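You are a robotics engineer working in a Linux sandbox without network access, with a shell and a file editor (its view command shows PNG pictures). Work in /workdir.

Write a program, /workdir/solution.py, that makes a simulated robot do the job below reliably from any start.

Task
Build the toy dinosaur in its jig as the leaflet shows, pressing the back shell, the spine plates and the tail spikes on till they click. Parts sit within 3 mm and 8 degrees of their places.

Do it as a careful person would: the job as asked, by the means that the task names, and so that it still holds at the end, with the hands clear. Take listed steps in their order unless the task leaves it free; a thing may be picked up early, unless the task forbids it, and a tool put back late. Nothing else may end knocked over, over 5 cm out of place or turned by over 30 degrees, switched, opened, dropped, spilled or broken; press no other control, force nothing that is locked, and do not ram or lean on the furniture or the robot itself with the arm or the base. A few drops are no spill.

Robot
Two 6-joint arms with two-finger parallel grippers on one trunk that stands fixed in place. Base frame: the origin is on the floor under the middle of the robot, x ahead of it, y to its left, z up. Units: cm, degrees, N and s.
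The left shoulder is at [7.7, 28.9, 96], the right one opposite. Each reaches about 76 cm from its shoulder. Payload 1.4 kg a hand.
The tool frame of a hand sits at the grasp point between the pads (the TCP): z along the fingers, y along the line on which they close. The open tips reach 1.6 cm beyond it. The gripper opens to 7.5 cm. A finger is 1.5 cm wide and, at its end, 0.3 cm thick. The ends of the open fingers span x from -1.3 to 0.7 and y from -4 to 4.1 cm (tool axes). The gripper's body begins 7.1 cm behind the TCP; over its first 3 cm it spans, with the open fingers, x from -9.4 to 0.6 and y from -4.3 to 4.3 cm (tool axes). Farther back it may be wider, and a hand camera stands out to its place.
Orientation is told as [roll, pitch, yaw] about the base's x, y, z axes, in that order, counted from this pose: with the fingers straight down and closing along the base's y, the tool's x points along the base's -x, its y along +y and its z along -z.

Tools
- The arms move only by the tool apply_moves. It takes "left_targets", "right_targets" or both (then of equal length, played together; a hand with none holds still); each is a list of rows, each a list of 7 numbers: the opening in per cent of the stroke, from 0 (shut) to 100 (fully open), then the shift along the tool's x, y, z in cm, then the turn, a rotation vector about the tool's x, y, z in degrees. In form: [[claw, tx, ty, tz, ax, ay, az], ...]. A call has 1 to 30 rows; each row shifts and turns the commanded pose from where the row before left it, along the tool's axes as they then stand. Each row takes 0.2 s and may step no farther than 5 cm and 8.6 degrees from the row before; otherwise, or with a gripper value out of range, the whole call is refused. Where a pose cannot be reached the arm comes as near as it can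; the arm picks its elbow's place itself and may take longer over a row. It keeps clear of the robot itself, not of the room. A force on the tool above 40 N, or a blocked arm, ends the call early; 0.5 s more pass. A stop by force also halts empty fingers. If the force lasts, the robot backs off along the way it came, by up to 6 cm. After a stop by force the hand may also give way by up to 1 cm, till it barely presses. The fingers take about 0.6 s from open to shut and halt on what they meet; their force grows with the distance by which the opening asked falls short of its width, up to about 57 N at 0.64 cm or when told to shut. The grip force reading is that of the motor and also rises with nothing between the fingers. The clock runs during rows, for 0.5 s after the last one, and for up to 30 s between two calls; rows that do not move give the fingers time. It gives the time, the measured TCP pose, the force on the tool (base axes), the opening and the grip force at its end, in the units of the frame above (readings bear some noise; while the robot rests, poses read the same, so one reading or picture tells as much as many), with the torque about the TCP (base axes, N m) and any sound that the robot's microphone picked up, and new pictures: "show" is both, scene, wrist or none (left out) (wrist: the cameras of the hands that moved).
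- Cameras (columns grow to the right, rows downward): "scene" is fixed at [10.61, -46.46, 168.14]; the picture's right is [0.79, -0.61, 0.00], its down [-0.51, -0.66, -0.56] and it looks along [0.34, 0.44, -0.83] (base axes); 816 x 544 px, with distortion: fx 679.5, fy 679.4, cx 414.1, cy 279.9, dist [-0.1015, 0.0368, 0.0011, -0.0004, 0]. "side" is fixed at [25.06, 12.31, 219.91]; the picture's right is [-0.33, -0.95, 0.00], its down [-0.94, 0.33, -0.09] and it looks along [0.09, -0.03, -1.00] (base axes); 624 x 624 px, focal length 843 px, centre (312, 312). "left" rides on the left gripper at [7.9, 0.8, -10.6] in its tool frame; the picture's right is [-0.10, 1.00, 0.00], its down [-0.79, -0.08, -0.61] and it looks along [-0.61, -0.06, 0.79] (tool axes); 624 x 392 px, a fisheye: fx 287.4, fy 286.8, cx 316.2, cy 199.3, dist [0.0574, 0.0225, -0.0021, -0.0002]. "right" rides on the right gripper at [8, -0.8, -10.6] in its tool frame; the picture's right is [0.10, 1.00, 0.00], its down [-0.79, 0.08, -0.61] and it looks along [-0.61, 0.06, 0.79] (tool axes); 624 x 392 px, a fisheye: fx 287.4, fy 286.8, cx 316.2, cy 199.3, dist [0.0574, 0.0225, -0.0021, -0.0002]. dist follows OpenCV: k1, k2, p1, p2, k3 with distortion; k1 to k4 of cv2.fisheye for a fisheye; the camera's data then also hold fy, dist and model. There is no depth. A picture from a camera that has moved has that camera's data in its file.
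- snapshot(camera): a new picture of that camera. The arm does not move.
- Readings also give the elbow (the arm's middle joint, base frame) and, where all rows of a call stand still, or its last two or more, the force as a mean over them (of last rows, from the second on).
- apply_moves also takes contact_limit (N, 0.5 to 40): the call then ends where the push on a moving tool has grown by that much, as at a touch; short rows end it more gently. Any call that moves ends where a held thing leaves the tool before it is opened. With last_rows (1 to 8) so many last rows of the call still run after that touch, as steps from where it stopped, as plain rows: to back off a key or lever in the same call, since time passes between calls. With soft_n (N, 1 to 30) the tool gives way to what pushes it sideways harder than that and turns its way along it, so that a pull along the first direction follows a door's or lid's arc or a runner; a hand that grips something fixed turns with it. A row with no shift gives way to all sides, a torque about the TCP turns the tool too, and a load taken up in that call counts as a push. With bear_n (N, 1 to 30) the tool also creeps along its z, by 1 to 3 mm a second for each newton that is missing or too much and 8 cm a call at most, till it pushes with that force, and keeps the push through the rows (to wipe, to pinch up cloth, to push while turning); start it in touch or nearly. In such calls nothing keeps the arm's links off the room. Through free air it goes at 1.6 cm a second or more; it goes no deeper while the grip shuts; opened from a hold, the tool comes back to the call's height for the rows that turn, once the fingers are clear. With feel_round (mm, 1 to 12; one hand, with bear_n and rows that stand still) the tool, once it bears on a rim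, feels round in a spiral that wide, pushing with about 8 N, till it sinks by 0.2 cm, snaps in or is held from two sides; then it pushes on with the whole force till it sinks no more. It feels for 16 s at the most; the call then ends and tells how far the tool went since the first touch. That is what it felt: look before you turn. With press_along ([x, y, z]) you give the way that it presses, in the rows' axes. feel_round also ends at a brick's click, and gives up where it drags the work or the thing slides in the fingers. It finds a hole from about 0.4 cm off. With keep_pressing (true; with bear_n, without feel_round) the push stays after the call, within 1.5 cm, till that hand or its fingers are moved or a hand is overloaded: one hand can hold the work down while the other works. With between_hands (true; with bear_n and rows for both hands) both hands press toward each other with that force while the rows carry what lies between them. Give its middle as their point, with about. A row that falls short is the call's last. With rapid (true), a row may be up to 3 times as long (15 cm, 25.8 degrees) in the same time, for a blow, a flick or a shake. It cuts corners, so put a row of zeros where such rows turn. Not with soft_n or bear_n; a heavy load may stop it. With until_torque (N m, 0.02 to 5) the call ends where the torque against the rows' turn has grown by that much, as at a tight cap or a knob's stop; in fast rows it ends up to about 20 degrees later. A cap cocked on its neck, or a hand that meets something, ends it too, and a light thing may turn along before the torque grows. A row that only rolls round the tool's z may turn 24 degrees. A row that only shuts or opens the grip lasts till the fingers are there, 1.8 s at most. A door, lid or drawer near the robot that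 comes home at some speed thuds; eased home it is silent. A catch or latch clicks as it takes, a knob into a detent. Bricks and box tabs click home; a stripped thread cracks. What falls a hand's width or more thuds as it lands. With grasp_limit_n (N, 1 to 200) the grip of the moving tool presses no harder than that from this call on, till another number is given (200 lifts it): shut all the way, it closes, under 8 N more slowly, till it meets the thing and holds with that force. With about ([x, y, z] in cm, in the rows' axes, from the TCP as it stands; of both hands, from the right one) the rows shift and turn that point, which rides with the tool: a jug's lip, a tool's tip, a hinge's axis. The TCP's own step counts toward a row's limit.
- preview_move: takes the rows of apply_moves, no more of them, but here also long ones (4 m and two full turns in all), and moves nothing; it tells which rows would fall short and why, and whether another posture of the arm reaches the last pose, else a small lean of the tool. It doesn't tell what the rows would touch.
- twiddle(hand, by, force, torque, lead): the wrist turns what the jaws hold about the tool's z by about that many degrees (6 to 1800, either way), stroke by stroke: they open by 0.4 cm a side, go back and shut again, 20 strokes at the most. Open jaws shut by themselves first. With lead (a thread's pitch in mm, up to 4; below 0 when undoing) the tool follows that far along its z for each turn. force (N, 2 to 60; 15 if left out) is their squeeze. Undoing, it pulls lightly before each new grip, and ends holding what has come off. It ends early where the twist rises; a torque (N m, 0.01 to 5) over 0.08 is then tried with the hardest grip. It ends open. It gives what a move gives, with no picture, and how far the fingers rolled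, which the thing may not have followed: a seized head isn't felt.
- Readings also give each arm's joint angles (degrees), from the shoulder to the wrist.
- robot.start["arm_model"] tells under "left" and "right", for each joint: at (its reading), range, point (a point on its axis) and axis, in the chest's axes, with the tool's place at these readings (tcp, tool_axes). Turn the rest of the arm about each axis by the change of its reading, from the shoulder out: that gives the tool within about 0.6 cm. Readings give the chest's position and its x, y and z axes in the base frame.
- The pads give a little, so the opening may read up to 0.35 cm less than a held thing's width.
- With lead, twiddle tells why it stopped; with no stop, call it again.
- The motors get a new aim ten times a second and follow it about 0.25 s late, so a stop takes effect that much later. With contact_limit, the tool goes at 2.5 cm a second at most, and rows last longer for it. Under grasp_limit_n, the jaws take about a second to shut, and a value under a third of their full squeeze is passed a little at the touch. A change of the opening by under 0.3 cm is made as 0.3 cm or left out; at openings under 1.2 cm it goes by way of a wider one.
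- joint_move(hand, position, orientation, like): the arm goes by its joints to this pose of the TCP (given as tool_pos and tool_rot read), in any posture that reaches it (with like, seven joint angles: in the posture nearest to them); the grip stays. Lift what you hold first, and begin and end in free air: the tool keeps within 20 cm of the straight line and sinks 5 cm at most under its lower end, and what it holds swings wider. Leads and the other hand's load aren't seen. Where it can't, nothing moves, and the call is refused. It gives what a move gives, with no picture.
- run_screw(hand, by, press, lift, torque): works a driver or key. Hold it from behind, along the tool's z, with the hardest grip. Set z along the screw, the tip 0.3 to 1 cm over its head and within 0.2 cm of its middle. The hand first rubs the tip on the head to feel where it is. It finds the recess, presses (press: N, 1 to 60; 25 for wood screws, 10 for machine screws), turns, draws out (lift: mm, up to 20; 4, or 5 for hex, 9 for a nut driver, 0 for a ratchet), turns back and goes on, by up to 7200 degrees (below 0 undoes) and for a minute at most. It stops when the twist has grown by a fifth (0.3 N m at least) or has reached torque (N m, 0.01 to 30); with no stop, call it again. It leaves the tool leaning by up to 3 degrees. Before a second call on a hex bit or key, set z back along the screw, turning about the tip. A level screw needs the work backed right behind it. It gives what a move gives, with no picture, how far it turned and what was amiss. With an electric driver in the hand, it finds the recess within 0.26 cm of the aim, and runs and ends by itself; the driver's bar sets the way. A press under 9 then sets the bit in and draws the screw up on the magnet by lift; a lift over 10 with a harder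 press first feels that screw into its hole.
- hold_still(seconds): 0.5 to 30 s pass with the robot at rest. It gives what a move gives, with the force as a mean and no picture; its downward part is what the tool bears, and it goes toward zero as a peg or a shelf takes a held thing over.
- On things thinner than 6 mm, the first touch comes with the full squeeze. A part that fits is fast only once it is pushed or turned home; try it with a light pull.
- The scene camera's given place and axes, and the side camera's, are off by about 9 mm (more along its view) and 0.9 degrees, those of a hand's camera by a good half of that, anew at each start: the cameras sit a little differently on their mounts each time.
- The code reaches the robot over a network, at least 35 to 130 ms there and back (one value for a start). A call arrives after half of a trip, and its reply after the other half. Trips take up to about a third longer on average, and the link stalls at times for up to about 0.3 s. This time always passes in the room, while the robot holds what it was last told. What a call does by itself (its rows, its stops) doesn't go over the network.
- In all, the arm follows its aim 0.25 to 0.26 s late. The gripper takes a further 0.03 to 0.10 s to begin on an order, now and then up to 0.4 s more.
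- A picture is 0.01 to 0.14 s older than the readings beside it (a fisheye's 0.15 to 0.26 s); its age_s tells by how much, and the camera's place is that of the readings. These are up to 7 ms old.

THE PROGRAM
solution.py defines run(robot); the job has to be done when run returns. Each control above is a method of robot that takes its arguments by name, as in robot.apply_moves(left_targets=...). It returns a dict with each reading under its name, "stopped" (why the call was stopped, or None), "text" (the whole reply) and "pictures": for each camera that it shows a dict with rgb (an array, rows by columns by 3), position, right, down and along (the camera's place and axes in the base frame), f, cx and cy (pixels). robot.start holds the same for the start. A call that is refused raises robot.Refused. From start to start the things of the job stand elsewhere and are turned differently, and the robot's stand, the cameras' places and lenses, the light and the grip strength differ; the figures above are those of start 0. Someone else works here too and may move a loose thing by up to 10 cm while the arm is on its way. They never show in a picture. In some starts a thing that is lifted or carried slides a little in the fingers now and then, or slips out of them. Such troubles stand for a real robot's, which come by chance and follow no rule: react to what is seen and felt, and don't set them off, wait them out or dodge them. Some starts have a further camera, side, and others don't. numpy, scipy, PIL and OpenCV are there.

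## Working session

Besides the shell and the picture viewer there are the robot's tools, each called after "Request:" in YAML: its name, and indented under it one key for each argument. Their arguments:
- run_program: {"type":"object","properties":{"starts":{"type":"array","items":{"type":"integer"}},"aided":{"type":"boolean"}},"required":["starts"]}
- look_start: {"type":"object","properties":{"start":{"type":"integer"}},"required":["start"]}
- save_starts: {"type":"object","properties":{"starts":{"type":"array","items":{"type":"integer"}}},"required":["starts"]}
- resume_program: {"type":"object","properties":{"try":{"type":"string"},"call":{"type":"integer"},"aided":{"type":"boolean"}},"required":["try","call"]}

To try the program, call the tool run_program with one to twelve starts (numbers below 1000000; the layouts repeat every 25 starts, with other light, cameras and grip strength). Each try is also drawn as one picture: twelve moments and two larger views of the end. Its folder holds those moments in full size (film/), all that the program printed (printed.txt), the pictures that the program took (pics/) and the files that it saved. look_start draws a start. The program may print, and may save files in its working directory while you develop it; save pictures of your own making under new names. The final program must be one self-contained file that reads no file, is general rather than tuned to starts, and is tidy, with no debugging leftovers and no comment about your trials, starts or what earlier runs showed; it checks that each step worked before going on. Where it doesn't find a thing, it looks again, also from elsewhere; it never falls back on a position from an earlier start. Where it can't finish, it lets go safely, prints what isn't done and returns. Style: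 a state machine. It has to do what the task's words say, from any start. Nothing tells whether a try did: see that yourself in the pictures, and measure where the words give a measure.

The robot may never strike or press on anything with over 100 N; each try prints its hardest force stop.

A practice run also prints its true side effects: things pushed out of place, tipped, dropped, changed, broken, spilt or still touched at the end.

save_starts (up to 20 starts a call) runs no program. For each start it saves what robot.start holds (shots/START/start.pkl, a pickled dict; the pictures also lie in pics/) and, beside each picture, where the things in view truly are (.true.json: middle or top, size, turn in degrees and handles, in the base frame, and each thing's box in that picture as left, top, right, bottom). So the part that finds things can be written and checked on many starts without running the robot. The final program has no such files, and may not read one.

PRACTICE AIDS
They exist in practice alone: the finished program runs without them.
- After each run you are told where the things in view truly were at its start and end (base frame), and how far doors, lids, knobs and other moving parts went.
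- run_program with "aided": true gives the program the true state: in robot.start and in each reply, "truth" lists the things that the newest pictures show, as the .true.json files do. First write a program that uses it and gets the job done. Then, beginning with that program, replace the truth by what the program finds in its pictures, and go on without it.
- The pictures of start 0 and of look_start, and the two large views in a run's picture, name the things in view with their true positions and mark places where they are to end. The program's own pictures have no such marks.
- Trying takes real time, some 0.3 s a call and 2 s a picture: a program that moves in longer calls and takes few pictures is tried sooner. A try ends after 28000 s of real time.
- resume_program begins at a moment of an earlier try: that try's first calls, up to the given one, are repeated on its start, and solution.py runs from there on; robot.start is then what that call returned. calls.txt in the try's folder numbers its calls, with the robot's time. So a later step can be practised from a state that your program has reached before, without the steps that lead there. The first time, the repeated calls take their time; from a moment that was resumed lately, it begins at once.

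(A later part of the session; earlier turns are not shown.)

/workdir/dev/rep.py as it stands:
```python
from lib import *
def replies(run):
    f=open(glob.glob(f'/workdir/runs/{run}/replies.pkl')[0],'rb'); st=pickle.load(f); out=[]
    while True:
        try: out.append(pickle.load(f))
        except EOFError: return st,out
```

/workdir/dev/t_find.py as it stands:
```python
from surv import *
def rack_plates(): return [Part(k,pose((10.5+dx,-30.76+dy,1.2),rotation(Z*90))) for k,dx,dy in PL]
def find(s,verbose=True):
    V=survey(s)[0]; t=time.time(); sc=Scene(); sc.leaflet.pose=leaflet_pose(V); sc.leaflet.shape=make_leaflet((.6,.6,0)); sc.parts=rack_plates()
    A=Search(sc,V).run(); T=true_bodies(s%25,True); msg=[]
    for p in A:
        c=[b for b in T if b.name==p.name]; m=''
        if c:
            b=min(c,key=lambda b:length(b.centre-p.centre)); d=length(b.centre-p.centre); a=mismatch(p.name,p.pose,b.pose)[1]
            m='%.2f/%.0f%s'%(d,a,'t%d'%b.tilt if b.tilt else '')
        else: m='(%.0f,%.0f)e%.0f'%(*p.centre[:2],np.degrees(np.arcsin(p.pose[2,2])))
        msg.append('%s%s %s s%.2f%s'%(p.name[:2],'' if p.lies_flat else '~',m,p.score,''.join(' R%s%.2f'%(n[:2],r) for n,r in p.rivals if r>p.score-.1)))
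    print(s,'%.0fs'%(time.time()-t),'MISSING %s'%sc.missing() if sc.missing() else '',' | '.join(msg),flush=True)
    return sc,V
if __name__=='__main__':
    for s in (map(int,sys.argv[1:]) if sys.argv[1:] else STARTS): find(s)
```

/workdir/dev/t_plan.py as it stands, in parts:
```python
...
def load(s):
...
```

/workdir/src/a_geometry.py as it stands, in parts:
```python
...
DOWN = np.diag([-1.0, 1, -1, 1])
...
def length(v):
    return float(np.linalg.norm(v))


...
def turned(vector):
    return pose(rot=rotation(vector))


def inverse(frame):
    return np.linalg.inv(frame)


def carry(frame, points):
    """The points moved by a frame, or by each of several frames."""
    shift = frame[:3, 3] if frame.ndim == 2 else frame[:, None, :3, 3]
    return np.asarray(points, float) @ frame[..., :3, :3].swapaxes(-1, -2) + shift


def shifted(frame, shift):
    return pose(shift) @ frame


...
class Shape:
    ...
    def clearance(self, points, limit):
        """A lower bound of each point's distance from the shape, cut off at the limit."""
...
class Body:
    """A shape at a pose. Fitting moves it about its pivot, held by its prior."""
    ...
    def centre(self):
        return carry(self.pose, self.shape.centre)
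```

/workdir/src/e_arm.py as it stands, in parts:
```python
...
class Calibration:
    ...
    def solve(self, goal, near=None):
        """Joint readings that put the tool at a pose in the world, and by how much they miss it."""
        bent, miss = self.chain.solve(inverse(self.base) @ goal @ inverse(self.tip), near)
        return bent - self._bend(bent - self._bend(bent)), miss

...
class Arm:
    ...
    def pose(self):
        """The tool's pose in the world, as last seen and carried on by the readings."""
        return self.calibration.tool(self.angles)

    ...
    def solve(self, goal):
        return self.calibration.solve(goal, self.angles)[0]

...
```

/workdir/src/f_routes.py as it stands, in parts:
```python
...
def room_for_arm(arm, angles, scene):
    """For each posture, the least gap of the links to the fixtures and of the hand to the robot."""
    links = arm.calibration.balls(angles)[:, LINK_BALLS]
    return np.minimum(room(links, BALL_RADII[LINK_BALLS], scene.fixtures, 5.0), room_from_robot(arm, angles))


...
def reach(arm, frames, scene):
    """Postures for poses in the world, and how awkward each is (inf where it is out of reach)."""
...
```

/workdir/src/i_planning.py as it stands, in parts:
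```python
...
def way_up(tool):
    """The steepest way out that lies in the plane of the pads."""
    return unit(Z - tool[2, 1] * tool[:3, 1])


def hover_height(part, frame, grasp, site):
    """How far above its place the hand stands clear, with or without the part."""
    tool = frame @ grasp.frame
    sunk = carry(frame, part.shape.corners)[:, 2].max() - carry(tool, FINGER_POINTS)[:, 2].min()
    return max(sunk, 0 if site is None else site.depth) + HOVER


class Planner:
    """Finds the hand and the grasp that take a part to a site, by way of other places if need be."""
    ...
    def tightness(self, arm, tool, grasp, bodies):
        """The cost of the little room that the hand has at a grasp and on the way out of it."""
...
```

```bash
cd /workdir/dev && (timeout 570 python3 t_plan.py 25 27 28 29 30 31 32 > /tmp/p1.txt & timeout 570 python3 t_plan.py 33 34 37 38 45 46 47 > /tmp/p2.txt; wait; cat /tmp/p1.txt /tmp/p2.txt)
```

```text
25 moves 24 30s be:l0.0 le:l5.3>l1.3 le:l4.2>l0.1 le:l8.6>r1.3 le:l7.4>l1.4 he:l2.6 ta:r0.0 ba:l0.5 sm:r0.4 me:r0.7 la:r1.1 me:r1.5 sm:r1.7 sm:r5.0>l0.9 me:r0.1 sm:r0.2 sp:r8.8>r4.6 sp:r4.9 sp:FAIL(nopick [ 16. -38.]) sp:FAIL(nopick [ 11. -17.])
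27 moves 25 31s be:l0.4 le:l1.7 le:l1.3 le:l1.3 le:l9.3>r2.1 he:r4.0 ta:r0.3 ba:l9.1>l0.9[7s] sm:r1.6 me:r2.0 la:r9.0>l0.5 me:r3.9 sm:r5.0 sm:r6.0 me:r4.7 sm:r7.9>r0.4 sp:r9.2>r4.6 sp:r5.4 sp:r13.4>r4.6 sp:FAIL(nopick [ 18. -46.])
28 moves 25 42s be:l0.0 le:l4.9>r0.9 le:l0.0 le:l5.6>l1.4 le:l1.4 he:l2.0 ta:l0.1 ba:l2.0 sm:r1.7 me:r1.5 la:r1.0 me:r0.7 sm:r0.4 sm:l1.7 me:r0.1 sm:r0.1 sp:r4.4 sp:l10.0>r4.7[7s] sp:r11.8>r4.9[6s] sp:r10.8>l4.7[7s]
29 moves 22 33s be:l0.0 le:l1.3 le:l0.0 le:l5.3>l1.3 le:l0.1 he:r3.9 ta:l0.2 ba:l0.7 sm:r1.0 me:r1.5 la:r2.1 me:l1.5 sm:r4.7 sm:l2.2 me:r0.4 sm:r0.1 sp:r4.3 sp:r8.9>r4.6[6s] sp:r11.7>r4.6[6s] sp:FAIL(nopick [  3. -28.])
30 moves 25 32s be:l0.0 le:l3.2 le:l0.0 le:l5.3>l1.3 le:l6.0>l0.3 he:l1.7 ta:l0.1 ba:FAIL(nopick [17. 32.]) sm:r2.9 me:r4.8>l0.4 la:r2.9 me:r1.9 sm:r1.5 sm:r6.3>l0.1 me:r1.8 sm:r1.2 sp:r11.1>r4.7 sp:l4.5 sp:r5.8 sp:r10.7>r4.6
31 moves 24 33s be:l0.0 le:l2.2 le:l0.6 le:l5.3>l1.3[5s] le:l0.5 he:r1.2 ta:r0.0 ba:l1.7 sm:r0.4 me:r0.6 la:r1.0 me:r1.5 sm:r1.6 sm:r5.0 me:r0.1 sm:r0.1 sp:r8.8>r4.6[5s] sp:r4.6 sp:r9.4>r4.6 sp:r11.8>r4.6
32 moves 22 24s be:l0.0 le:l1.3 le:l0.5 le:l1.3 le:l0.6 he:r4.0>l0.0[6s] ta:l0.5 ba:FAIL(nopick [11. 32.]) sm:r6.2 me:r6.3>l0.6 la:r9.0>l1.1 me:r5.1 sm:r2.8 sm:r9.9>l0.7 me:r5.4 sm:r9.6>r1.7 sp:r3.7 sp:r4.3 sp:FAIL(nopick [ -4. -36.]) NONE spike
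33 moves 23 49s be:l0.0 le:l3.6 le:l0.1 le:l5.3>l1.3 le:FAIL(noway [-6. 42.])[23s] he:l0.1 ta:l0.3 ba:FAIL(nopick [19. 28.]) sm:r6.6>l0.4 me:r6.3>l0.6 la:r8.6>l0.7 me:r3.6 sm:r2.8 sm:r9.5>l0.4 me:r5.3 sm:r9.6>r1.7 sp:r4.1 sp:r9.1 sp:r4.3 sp:FAIL(nopick [ 8. -8.])
34 moves 22 32s be:l0.0 le:l0.1 le:l1.3 le:l0.1 le:r1.5 he:r0.4 ta:FAIL(nopick [ 14. -28.]) ba:l3.6 sm:r0.0 me:r0.0 la:r0.0 me:r0.0 sm:r0.1 sm:r0.1 me:r0.1 sm:r0.4 sp:r9.5>r4.8[6s] sp:r9.2>r4.8[6s] sp:r9.6>r4.6 sp:r5.7
37 moves 26 35s be:l0.0 le:l1.3 le:l0.1 le:l5.3>l1.3 le:l7.6>l0.2 he:r7.1>l1.2 ta:r0.2 ba:l3.2 sm:r2.7 me:r2.2 la:r2.1 me:r1.6 sm:r1.0 sm:r4.6>l0.2 me:r0.4 sm:r0.6 sp:l4.7 sp:r8.9>r4.6[6s] sp:r4.7 sp:r11.9>r4.6
38 moves 19 57s be:r0.0 le:l5.3>l1.3 le:r0.0 le:l2.1 le:FAIL(noway [-12.  42.])[35s] he:r0.0 ta:r0.0 ba:l2.6 sm:r0.0 me:r0.0 la:r0.0 me:r0.1 sm:r0.0 sm:r0.0 me:r0.3 sm:r0.9 sp:r4.0 sp:r4.7 sp:r6.7 sp:FAIL(nopick [ 13. -37.])
45 moves 22 41s be:l0.1 le:l1.4 le:l4.3>l0.0 le:l2.6 le:FAIL(nopick [-16.   3.]) he:r4.3>l0.1[9s] ta:r0.7 ba:l0.2 sm:l0.8 me:r2.3 la:l1.5 me:l0.1 sm:r1.0 sm:l0.6 me:r0.4 sm:r0.1 sp:l9.1>l4.6[7s] sp:l4.6 sp:r10.0>r4.6[6s] sp:FAIL(nopick [-16. -15.])
46 moves 26 64s be:l0.0 le:l1.3 le:l0.5 le:FAIL(noway [-6. 42.])[33s] le:l6.9>l1.2 he:r4.0>l0.0[6s] ta:FAIL(nopick [ 11. -16.]) ba:FAIL(nopick [14. 25.]) sm:r7.3>l1.2 me:r7.6>l1.6 la:r9.4>l0.6 me:r3.0 sm:r2.8 sm:r10.1>l1.2 me:r5.0 sm:r9.4>r1.5 sp:r3.8 sp:r8.8>r4.6 sp:r5.5 sp:r9.1>r4.6
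47 moves 23 89s be:l0.1 le:l5.3>l1.3 le:l0.0 le:l5.3>l1.3 le:FAIL(nopick [25. 27.]) he:FAIL(noway [ -6. -48.])[56s] ta:l0.1 ba:l1.1 sm:r2.7 me:r3.1 la:r5.7>l0.1 me:r5.6>l0.0 sm:r6.1>l0.0 sm:l3.7 me:r2.1 sm:r2.2 sp:r4.3 sp:r5.1 sp:l13.3>r4.6[6s] sp:FAIL(nopick [ 12. -11.])
```

```bash
cd /workdir/dev && cat > t_why.py <<'E'
from t_plan import *
def why(s,xy,frame=None):
    sc,arms=load(s); p=min(sc.parts,key=lambda p:length(p.centre[:2]-xy)); pl=Planner(sc,arms,p); frame=p.pose
    tools=frame@np.array([g.frame for g in pl.grasps]); lean=np.degrees(np.arccos(np.clip(-tools[:,2,2],-1,1))); skew=np.degrees(np.arcsin(np.abs(tools[:,2,1])-1e-9))
    near=sorted(((b.shape.clearance(carry(inverse(b.pose),carry(p.pose,p.shape.skin)),9).min(),b.name) for b in sc.bodies(p) if b.name!='mat'))[:2]
    print(s,p.name,p.centre.round(1),'base',carry(inverse(arms[0].calibration.base),p.centre).round(0),'xaxis',p.pose[:3,0].round(2),'z',p.pose[:3,2].round(2),[(n,round(d,1)) for d,n in near])
    ok=np.nonzero((lean<80)&(skew<25))[0]
    for a in arms:
        ang,miss=a.calibration.solve(tools[ok]); lo,hi=a.chain.safe; spare=np.minimum(ang-lo,hi-ang); gap=room_for_arm(a,ang,sc)
        r=(miss<.02); r2=r&(spare.min(1)>0); r3=r2&(gap>.6)
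        if not r.any(): print('   ',a.side,'none; miss %.1f'%miss.min()); continue
        up=np.array([np.isfinite(reach(a,shifted(tools[k],way_up(tools[k])*hover_height(p,frame,pl.grasps[k],None))[None],sc)[1][0]) for k in ok])
        bodies=sc.bodies(p)+[Body(p.shape,frame)]
        t=np.array([np.isfinite(pl.tightness(a,tools[k],pl.grasps[k],bodies)) for k in ok])
        f=lambda m:'%d(%s)'%(m.sum(),'%.0f-%.0f'%(lean[ok][m].min(),lean[ok][m].max()) if m.any() else '')
        print('   ',a.side,'n',len(ok),'free',f(t),'ik',f(r),'safe',f(r2),'room',f(r3),'up',f(r3&up),'| free&ik',f(t&r),'&safe',f(t&r2),'&room',f(t&r3),'all',f(r3&up&t), 'viol',set(spare[r&t&~r2].argmin(1)))
if __name__=='__main__':
  for s,xy in [(30,(17,32)),(32,(11,32)),(33,(19,28)),(46,(14,25)),(34,(14,-28)),(46,(11,-16)),(45,(-16,3)),(47,(25,27)),(33,(-6,42)),(47,(-6,-48)),(25,(16,-38)),(25,(11,-17)),(27,(18,-46)),(29,(3,-28)),(32,(-4,-36)),(33,(8,-8)),(38,(13,-37)),(45,(-16,-15)),(47,(12,-11))]: why(s,xy)
E
python3 t_why.py; python3 -c "
from t_plan import *
sc,arms=load(26); print(arms[0].chain.low,arms[0].chain.high,arms[1].chain.low,arms[1].chain.high); print(arms[0].chain.points, arms[0].chain.home, arms[0].chain.tool)"
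```

```text
30 back [16.8 32.2  1.9] base [62. 42. 74.] xaxis [-0.51  0.86  0.06] z [0.16 0.02 0.99] [('leaflet', np.float64(7.9)), ('belly', np.float64(9.0))]
    left none; miss 1.1
    right none; miss 22.3
32 back [10.5 31.9  2.1] base [62. 46. 74.] xaxis [ 0.1  1.  -0. ] z [-0.  0.  1.] [('belly', np.float64(4.4)), ('head', np.float64(9.0))]
    left n 204 free 140(0-53) ik 19(52-75) safe 4(60-60) room 4(60-60) up 3(60-60) | free&ik 5(52-52) &safe 0() &room 0() all 0() viol {np.int64(2)}
    right none; miss 18.3
33 back [18.9 27.8  1.6] base [69. 42. 74.] xaxis [-0.41  0.91  0.07] z [-0.03 -0.09  1.  ] [('leaflet', np.float64(5.0)), ('belly', np.float64(9.0))]
    left none; miss 3.4
    right none; miss 23.8
46 back [13.7 25.4  2.1] base [64. 35. 74.] xaxis [0.3  0.95 0.  ] z [-0. -0.  1.] [('leaflet', np.float64(3.4)), ('leg', np.float64(3.8))]
    left n 204 free 135(0-53) ik 16(53-75) safe 3(60-60) room 3(60-60) up 0() | free&ik 2(53-53) &safe 0() &room 0() all 0() viol {np.int64(2)}
    right none; miss 11.9
34 tail [ 13.7 -27.8   1.3] base [ 51. -29.  73.] xaxis [ 0.01 -1.   -0.01] z [ 0.01 -0.01  1.  ] [('racks', np.float64(0.2)), ('large plate', np.float64(1.4))]
    left none; miss 1.6
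    right n 110 free 0() ik 84(1-60) safe 80(1-60) room 61(1-60) up 61(1-60) | free&ik 0() &safe 0() &room 0() all 0() viol set()
46 tail [ 11.2 -16.    1.3] base [62. -7. 73.] xaxis [-0.13 -0.99 -0.  ] z [-0. -0.  1.] [('racks', np.float64(1.4)), ('small plate', np.float64(2.7))]
    left none; miss 2.2
    right n 110 free 60(0-45) ik 12(45-75) safe 5(60-68) room 5(60-68) up 5(60-68) | free&ik 0() &safe 0() &room 0() all 0() viol set()
45 leg [-16.5   2.9   2.9] base [18. 23. 76.] xaxis [-0.92  0.39  0.  ] z [0. 0. 1.] [('back', np.float64(9.0)), ('belly', np.float64(9.0))]
    left n 189 free 74(0-67) ik 115(0-75) safe 104(0-75) room 8(15-53) up 0() | free&ik 40(0-52) &safe 36(0-52) &room 7(15-45) all 0() viol {np.int64(2), np.int64(5)}
    right n 189 free 74(0-67) ik 26(15-75) safe 26(15-75) room 0() up 0() | free&ik 8(15-67) &safe 8(15-67) &room 0() all 0() viol set()
47 leg [24.6 27.5  2. ] base [71. 47. 74.] xaxis [0.91 0.42 0.  ] z [-0. -0.  1.] [('back', np.float64(5.4)), ('leaflet', np.float64(5.6))]
    left n 189 free 52(0-60) ik 6(53-75) safe 6(53-75) room 6(53-75) up 6(53-75) | free&ik 0() &safe 0() &room 0() all 0() viol set()
    right none; miss 25.2
33 leg [-6.1 42.   0.4] base [44. 56. 73.] xaxis [ 0.13 -0.16  0.98] z [-0.08  0.98  0.17] [('leg', np.float64(3.8)), ('belly', np.float64(7.2))]
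    left n 65 free 36(7-51) ik 39(7-77) safe 29(7-62) room 29(7-62) up 28(7-62) | free&ik 21(7-40) &safe 16(7-40) &room 16(7-40) all 15(7-40) viol {np.int64(5)}
    right none; miss 21.6
47 head [ -5.6 -47.9   1.1] base [ 41. -28.  73.] xaxis [-0.74  0.65  0.15] z [-0.66 -0.75 -0.04] [('racks', np.float64(4.3)), ('back', np.float64(9.0))]
    left n 36 free 25(3-54) ik 4(51-74) safe 4(51-74) room 4(51-74) up 4(51-74) | free&ik 1(51-51) &safe 1(51-51) &room 1(51-51) all 1(51-51) viol set()
    right n 36 free 25(3-54) ik 21(3-74) safe 15(3-74) room 15(3-74) up 15(3-74) | free&ik 14(3-51) &safe 12(3-51) &room 12(3-51) all 12(3-51) viol {np.int64(5)}
25 spike [ 16.4 -37.9  -0.2] base [ 62. -33.  72.] xaxis [ 0.02  0.26 -0.97] z [-0.09 -0.96 -0.26] [('racks', np.float64(3.9)), ('medium plate', np.float64(5.1))]
    left none; miss 13.9
    right none; miss 1.8
25 spike [ 11.2 -16.6   0.8] base [ 57. -12.  73.] xaxis [-0.01  0.01 -1.  ] z [ 0.81 -0.58 -0.01] [('jig', np.float64(4.3)), ('racks', np.float64(6.1))]
    left n 42 free 14(1-37) ik 5(44-74) safe 5(44-74) room 5(44-74) up 5(44-74) | free&ik 0() &safe 0() &room 0() all 0() viol set()
    right n 42 free 12(1-29) ik 15(14-74) safe 9(14-74) room 9(14-74) up 8(22-74) | free&ik 3(14-29) &safe 3(14-29) &room 3(14-29) all 2(22-29) viol set()
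27 spike [ 18.3 -46.2  -0.1] base [ 71. -43.  72.] xaxis [ 0.06 -0.09 -0.99] z [-0.55  0.83 -0.11] [('racks', np.float64(5.3)), ('small plate', np.float64(6.6))]
    left none; miss 23.2
    right n 42 free 19(1-46) ik 4(51-74) safe 4(51-74) room 4(51-74) up 4(51-74) | free&ik 0() &safe 0() &room 0() all 0() viol set()
29 spike [  2.8 -27.9   0.8] base [ 42. -13.  73.] xaxis [ 0.02  0.09 -1.  ] z [-0.21 -0.97 -0.09] [('racks', np.float64(-0.1)), ('medium plate', np.float64(1.3))]
    left n 42 free 0() ik 8(25-77) safe 7(25-70) room 7(25-70) up 7(25-70) | free&ik 0() &safe 0() &room 0() all 0() viol set()
    right n 42 free 0() ik 22(2-73) safe 20(2-65) room 20(2-65) up 19(2-65) | free&ik 0() &safe 0() &room 0() all 0() viol set()
32 spike [ -4.1 -35.9   0.6] base [ 47. -22.  73.] xaxis [ 0.04  0.05 -1.  ] z [-0.55 -0.83 -0.07] [('racks', np.float64(0.1)), ('head', np.float64(5.3))]
    left none; miss 3.9
    right n 44 free 0() ik 14(4-79) safe 14(4-79) room 14(4-79) up 14(4-79) | free&ik 0() &safe 0() &room 0() all 0() viol set()
33 spike [ 7.5 -8.2  0.6] base [57.  6. 73.] xaxis [-0. -0. -1.] z [-0.88 -0.48  0.  ] [('jig', np.float64(0.6)), ('back', np.float64(9.0))]
    left n 42 free 17(0-45) ik 10(22-75) safe 7(30-75) room 7(30-75) up 7(30-75) | free&ik 4(22-45) &safe 3(30-45) &room 3(30-45) all 3(30-45) viol {np.int64(2)}
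    right n 42 free 16(0-38) ik 6(37-75) safe 6(37-75) room 6(37-75) up 6(37-75) | free&ik 1(37-37) &safe 1(37-37) &room 1(37-37) all 1(37-37) viol set()
38 spike [ 13.4 -37.3   0.6] base [ 52. -53.  73.] xaxis [-0. -0. -1.] z [-0.57 -0.82  0.  ] [('racks', np.float64(0.4)), ('small plate', np.float64(1.8))]
    left none; miss 24.3
    right n 42 free 9(0-38) ik 3(7-22) safe 0() room 0() up 0() | free&ik 0() &safe 0() &room 0() all 0() viol set()
45 spike [-16.  -14.9   0.6] base [18.  5. 73.] xaxis [-0.16 -0.2  -0.97] z [ 0.59  0.76 -0.26] [('tail', np.float64(2.0)), ('back', np.float64(9.0))]
    left n 42 free 24(0-53) ik 31(0-75) safe 28(0-67) room 0() up 0() | free&ik 19(0-45) &safe 18(0-45) &room 0() all 0() viol {np.int64(5)}
    right n 42 free 24(0-53) ik 12(0-60) safe 12(0-60) room 0() up 0() | free&ik 11(0-53) &safe 11(0-53) &room 0() all 0() viol set()
47 spike [ 12.4 -10.6   0.7] base [59.  9. 73.] xaxis [-0.02 -0.01 -1.  ] z [-0.85 -0.53  0.02] [('spike', np.float64(3.5)), ('leaflet', np.float64(5.3))]
    left n 42 free 10(1-29) ik 7(29-74) safe 7(29-74) room 7(29-74) up 7(29-74) | free&ik 1(29-29) &safe 1(29-29) &room 1(29-29) all 1(29-29) viol set()
    right n 42 free 10(1-29) ik 5(44-74) safe 5(44-74) room 5(44-74) up 5(44-74) | free&ik 0() &safe 0() &room 0() all 0() viol set()
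[-148.  -88.    2.  -88.    2. -118.] [173. 118. 175.  88. 178. 118.] [-148.  -88.    2.  -88.    2. -118.] [173. 118. 175.  88. 178. 118.]
[[  6.    29.99  91.9 ]
 [  7.79  29.1   95.99]
 [ 10.96  27.53 122.15]
 [ 33.5   16.36 124.  ]
 [ 37.07  14.59 116.61]
 [ 33.53  16.32 113.07]] [26.36  7.71 91.85 80.23 89.6  26.34] [[-1.     0.     0.    29.13 ]
 [ 0.     1.    -0.008 16.22 ]
 [-0.    -0.008 -1.    99.97 ]
 [ 0.     0.     0.     1.   ]]
```

```bash
cd /workdir/dev && cat > t_reach.py <<'E'
from t_plan import *
sc,arms=load(26); a=arms[0]; ch=a.chain
R=np.arange(30,80,.5)
def maxr(rot,z=74,lim=None):
    F=np.array([pose((6+r,30,z))@rot for r in R]); ang,miss=ch.solve(F); ok=(miss<.02)&(ang[:,2]>20)&(np.abs(ang[:,5])<115)&(np.abs(ang[:,3])<85)&(np.abs(ang[:,4]-90)<80)
    return R[ok].max() if ok.any() else 0
print('rows lean (neg=camera under), cols azimuth')
print('     ',np.arange(0,181,15))
for lean in (0,15,30,40,45,50,55,60,70):
    print('%3d'%-lean,np.array([maxr(turned(Z*az)@turned(-Y*lean)@DOWN) for az in range(0,181,15)]))
for lean in (15,30,45,60,75):
    print('%3d'%lean,np.array([maxr(turned(Z*az)@turned(Y*lean)@DOWN) for az in range(0,181,15)]))
print('radial lean with roll: rows lean, cols roll')
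for lean in (15,30,45,60,70):
    print('%3d'%-lean,np.array([maxr(turned(-Y*lean)@turned(Z*az)@DOWN) for az in range(0,121,15)]))
E
python3 t_reach.py
```

```text
rows lean (neg=camera under), cols azimuth
      [  0  15  30  45  60  75  90 105 120 135 150 165 180]
  0 [49.  49.  49.5 50.  51.  52.  53.  54.  45.5  0.   0.   0.   0. ]
-15 [55.  55.  55.  54.5 54.  54.  53.  52.5  0.   0.   0.   0.   0. ]
-30 [61.5 61.  60.5 59.  57.  55.  52.5 50.5  0.   0.   0.   0.   0. ]
-40 [65.5 65.  64.  61.5 59.  55.5 52.   0.   0.   0.   0.   0.   0. ]
-45 [67.  66.5 65.5 63.  60.  55.5 51.5  0.   0.   0.   0.   0.   0. ]
-50 [69.  68.5 67.  64.  60.5 56.  50.5  0.   0.   0.   0.   0.   0. ]
-55 [70.5 69.5 68.  65.5 61.5 55.5 49.5  0.   0.   0.   0.   0.   0. ]
-60 [71.5 71.  69.5 66.5 62.  55.5  0.   0.   0.   0.   0.   0.   0. ]
-70 [73.5 73.  71.  68.  63.5 55.   0.   0.   0.   0.   0.   0.   0. ]
 15 [42.5 43.  44.  45.5 47.5 49.5 52.5 55.  58.   0.   0.   0.   0. ]
 30 [35.  35.5 37.  39.5 43.  47.  51.  55.5 59.5  0.   0.   0.   0. ]
 45 [ 0.   0.   0.  32.5 36.5 42.5 48.5 54.5 61.  31.   0.   0.   0. ]
 60 [ 0.   0.   0.   0.   0.  35.5 44.5 53.5 55.5 30.5  0.   0.   0. ]
 75 [ 0.   0.   0.   0.   0.   0.  33.5 50.5 43.5  0.   0.   0.   0. ]
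radial lean with roll: rows lean, cols roll
-15 [55.  55.5 55.5 56.5 57.  58.  59.5 60.5 48.5]
-30 [61.5 61.5 62.  62.5 63.5 64.  65.  66.  48. ]
-45 [67.  67.  67.5 68.  68.5 69.  70.  70.5 44. ]
-60 [71.5 71.5 71.5 72.  72.  72.5 73.  73.5  0. ]
-70 [73.5 73.5 73.5 73.5 73.5 73.5 74.  74.   0. ]
```

```bash
cd /workdir
cat runs/011_start11/printed.txt | head -40; python3 - <<'E'
import sys; sys.path.insert(0,'/workdir/dev')
from rep import *
st,out=replies('014_start26'); print(out[5][2]['text']); print([k for k in out[5][2]])
E
```

```text
mount [ 0.1  -0.48  0.21 -0.3  -0.43 -0.27]
look 0  sup 0.80 d [ 0.05 -0.79  0.24 -1.6   4.49 -0.86]
look 1 high sup 0.80 d [ 0.43 -0.25  0.08 -0.15 -0.15  0.18]
look 2 hover sup 0.79 d [ 0.06 -0.06  0.07 -0.07 -0.1   0.05] | medium plate 0.85 [-0.07  0.02  0.01  0.13  1.57  0.15]
True
look 3 at sup 0.75 d [ 0.03 -0.02  0.05 -0.12 -0.06  0.14] | medium plate 0.61 [-0.05 -0.01 -0.    0.08  1.11  2.01]
width 0.39 53.9
look 4 shut sup 0.76 d [ 0.06 -0.02 -0.   -0.03 -0.09  0.02] | medium plate 0.60 [ 0.02  0.    0.   -0.14  0.01  0.28]
grasp [-0.01  0.04  0.01 -1.33 -0.09 -2.07]
[-0.01 -0.02 -0.35 -0.21 -0.11  0.38] [0.4, 0.1, -0.5]
[-0.06 -0.04 -0.67 -0.31  0.09  0.4 ] [0.7, 0.5, 0.1]
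[-0.15  0.03 -0.63 -0.22  0.78  0.31] [2.4, 1.6, -2.6]
[-0.56 -0.16 -0.36 -0.4   1.23  0.21] [2.4, 2.1, -4.3]
look 5 lifted sup 0.78 d [ 0.    0.03 -0.12  0.05  0.03  0.06] | held 0.60 [-0.03 -0.02 -0.01  0.11 -1.69 -0.03]
look 6 over sup 0.87 d [-0.41 -0.36 -0.05 -0.34 -0.11  0.04] | tail 0.88 [ 0.02 -0.08 -0.05 -0.33  0.3  -0.2 ] | held 0.54 [-0.02 -0.01 -0.   -0.07 -1.86  0.05]
look 7 near sup 0.85 d [ 0.06  0.01 -0.   -0.1   0.03 -0.03] | tail 0.87 [-0.    0.    0.02  0.22  0.05  0.  ] | held 0.63 [-0.04 -0.03  0.03  0.07 -3.54  0.05]
False
look 8 hover sup 0.83 d [ 0.01  0.01 -0.02 -0.07  0.02  0.09] | tail 0.89 [ 0.01  0.01  0.02  0.29 -0.1  -0.04] | held 0.56 [-0.02 -0.03  0.    0.1  -1.57  0.03]
[ 0.08 -0.05  0.26 -0.07  0.28  0.04]
1.0 [ 0.08 -0.05  0.26 -0.08  0.28 -0.  ] [-0.1, 0.6, 1.0]
0.85 [ 0.14 -0.06  0.14 -0.1  -0.02  0.  ] [0.9, 1.9, 1.5]
0.7 [ 0.07 -0.05 -0.01 -0.1   0.08 -0.02] [1.4, 2.5, 0.7]
0.55 [ 0.07 -0.05 -0.01 -0.1  -0.02 -0.02] [1.4, 3.7, 2.7]
0.4 [ 0.11 -0.06 -0.16 -0.11 -0.12 -0.01] [0.4, 1.3, 1.6]
0.25 [ 0.05 -0.05 -0.36 -0.13 -0.32 -0.03] [0.3, 1.1, 1.3]
0.1 [-0.02 -0.05 -0.56 -0.14 -0.42 -0.07] [0.0, 1.2, 0.5]
look 9 touch sup 0.82 d [-0.   -0.   -0.02 -0.1  -0.01  0.14] | tail 0.87 [ 0.08 -0.05  0.01  0.15 -0.17 -0.8 ] | held 0.59 [-0.   -0.02  0.01  0.17 -0.24 -0.05]
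[-0.02  0.03 -0.58 -0.07 -0.16  0.83]
2 [-0.07  0.05 -0.67  0.    0.03  0.9 ] [-2.0, -4.5, 3.7] [] None
4 [-0.04  0.07 -0.68  0.05 -0.06  0.88] [-0.6, -1.9, 6.6] [] None
6 [-0.07  0.07 -0.73  0.05  0.03  0.86] [-1.2, -1.4, 7.1] [] None
9 [-0.09  0.09 -0.79  0.13  0.03  0.9 ] [-2.1, -2.7, 9.7] [] None
12 [-0.08  0.12 -0.83  0.23  0.13  0.85] [0.3, 1.0, 13.1] [] None
16 [-0.11  0.12 -1.01  0.22  0.13  0.83] [-0.6, 0.1, 16.2] ['heard'] None
20 [-0.14  0.22 -1.06  0.53  0.12  0.89] [-0.7, 1.7, 19.1] [] None
look 10 pressed sup 0.82 d [ 0.18  0.03  0.32 -0.06 -0.46  0.02] | tail 0.87 [-0.04 -0.07 -0.04 -0.17  0.13  0.02] | held 0.55 [-0.01 -0.02  0.01  0.22 -0.48 -0.05]
[ 0.02  0.04 -0.71  0.04 -0.25  0.81]
look 11 eased sup 0.82 d [-0.06 -0.08 -0.13 -0.12  0.14 -0.05] | tail 0.88 [ 0.   -0.02  0.02  0.14 -0.2  -0.05] | held 0.55 [-0.   -0.02  0.01  0.17 -0.11 -0.03]
[ 0.01  0.05 -0.69  0.21  0.04  0.85]
look 12 open sup 0.82 d [-0.02 -0.03 -0.07 -0.03  0.05 -0.01] | tail 0.86 [ 0.01 -0.01  0.    0.01  0.   -0.05] | medium plate 0.74 [-0.   -0.02  0.01 -0.4   0.18 -0.85]
time: 5.8
left_tool_pos: [29.15, 16.28, 99.99]
left_tool_rot: [-0.5, 0.0, 0.1]
left_wrist_force: [-0.2, -0.5, -0.5]
left_mean force: [0.3, 0.19, -0.06]
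left_ft_torque: [-0.02, -0.01, -0.01]
left_width: 3.0
left_grasp_force: 0.1
left_joint angles: [26.3, 7.7, 0.0, 91.9, 80.2, 89.6, 26.3]
left_elbow: [11.0, 27.49, 122.2]
right_tool_pos: [27.12, -45.2, 95.05]
right_tool_rot: [-0.3, 0.1, -0.1]
right_wrist_force: [-0.4, -0.4, -0.6]
right_mean force: [-0.01, 0.15, -0.17]
right_ft_torque: [0.0, -0.03, 0.0]
right_width: 7.5
right_grasp_force: 0.1
right_joint angles: [-30.6, 5.8, 0.0, 105.2, 68.9, 90.3, -30.5]
right_elbow: [10.0, -32.39, 122.28]
left joints allow a turn about the tool's z of: [150.0, -90.0]
chest position: [0.0, -0.01, 95.99]
chest axes: [[1.0, 0.0, 0.0], [0.0, 1.0, 0.0], [0.0, 0.0, 1.0]]
['stopped', 'text', 'time', 'left_tool_pos', 'left_tool_rot', 'left_wrist_force', 'left_mean force', 'left_ft_torque', 'left_width', 'left_grasp_force', 'left_joint angles', 'left_elbow', 'right_tool_pos', 'right_tool_rot', 'right_wrist_force', 'right_mean force', 'right_ft_torque', 'right_width', 'right_grasp_force', 'right_joint angles', 'right_elbow', "left joints allow a turn about the tool's z of", 'chest position', 'chest axes', 'pictures']
```

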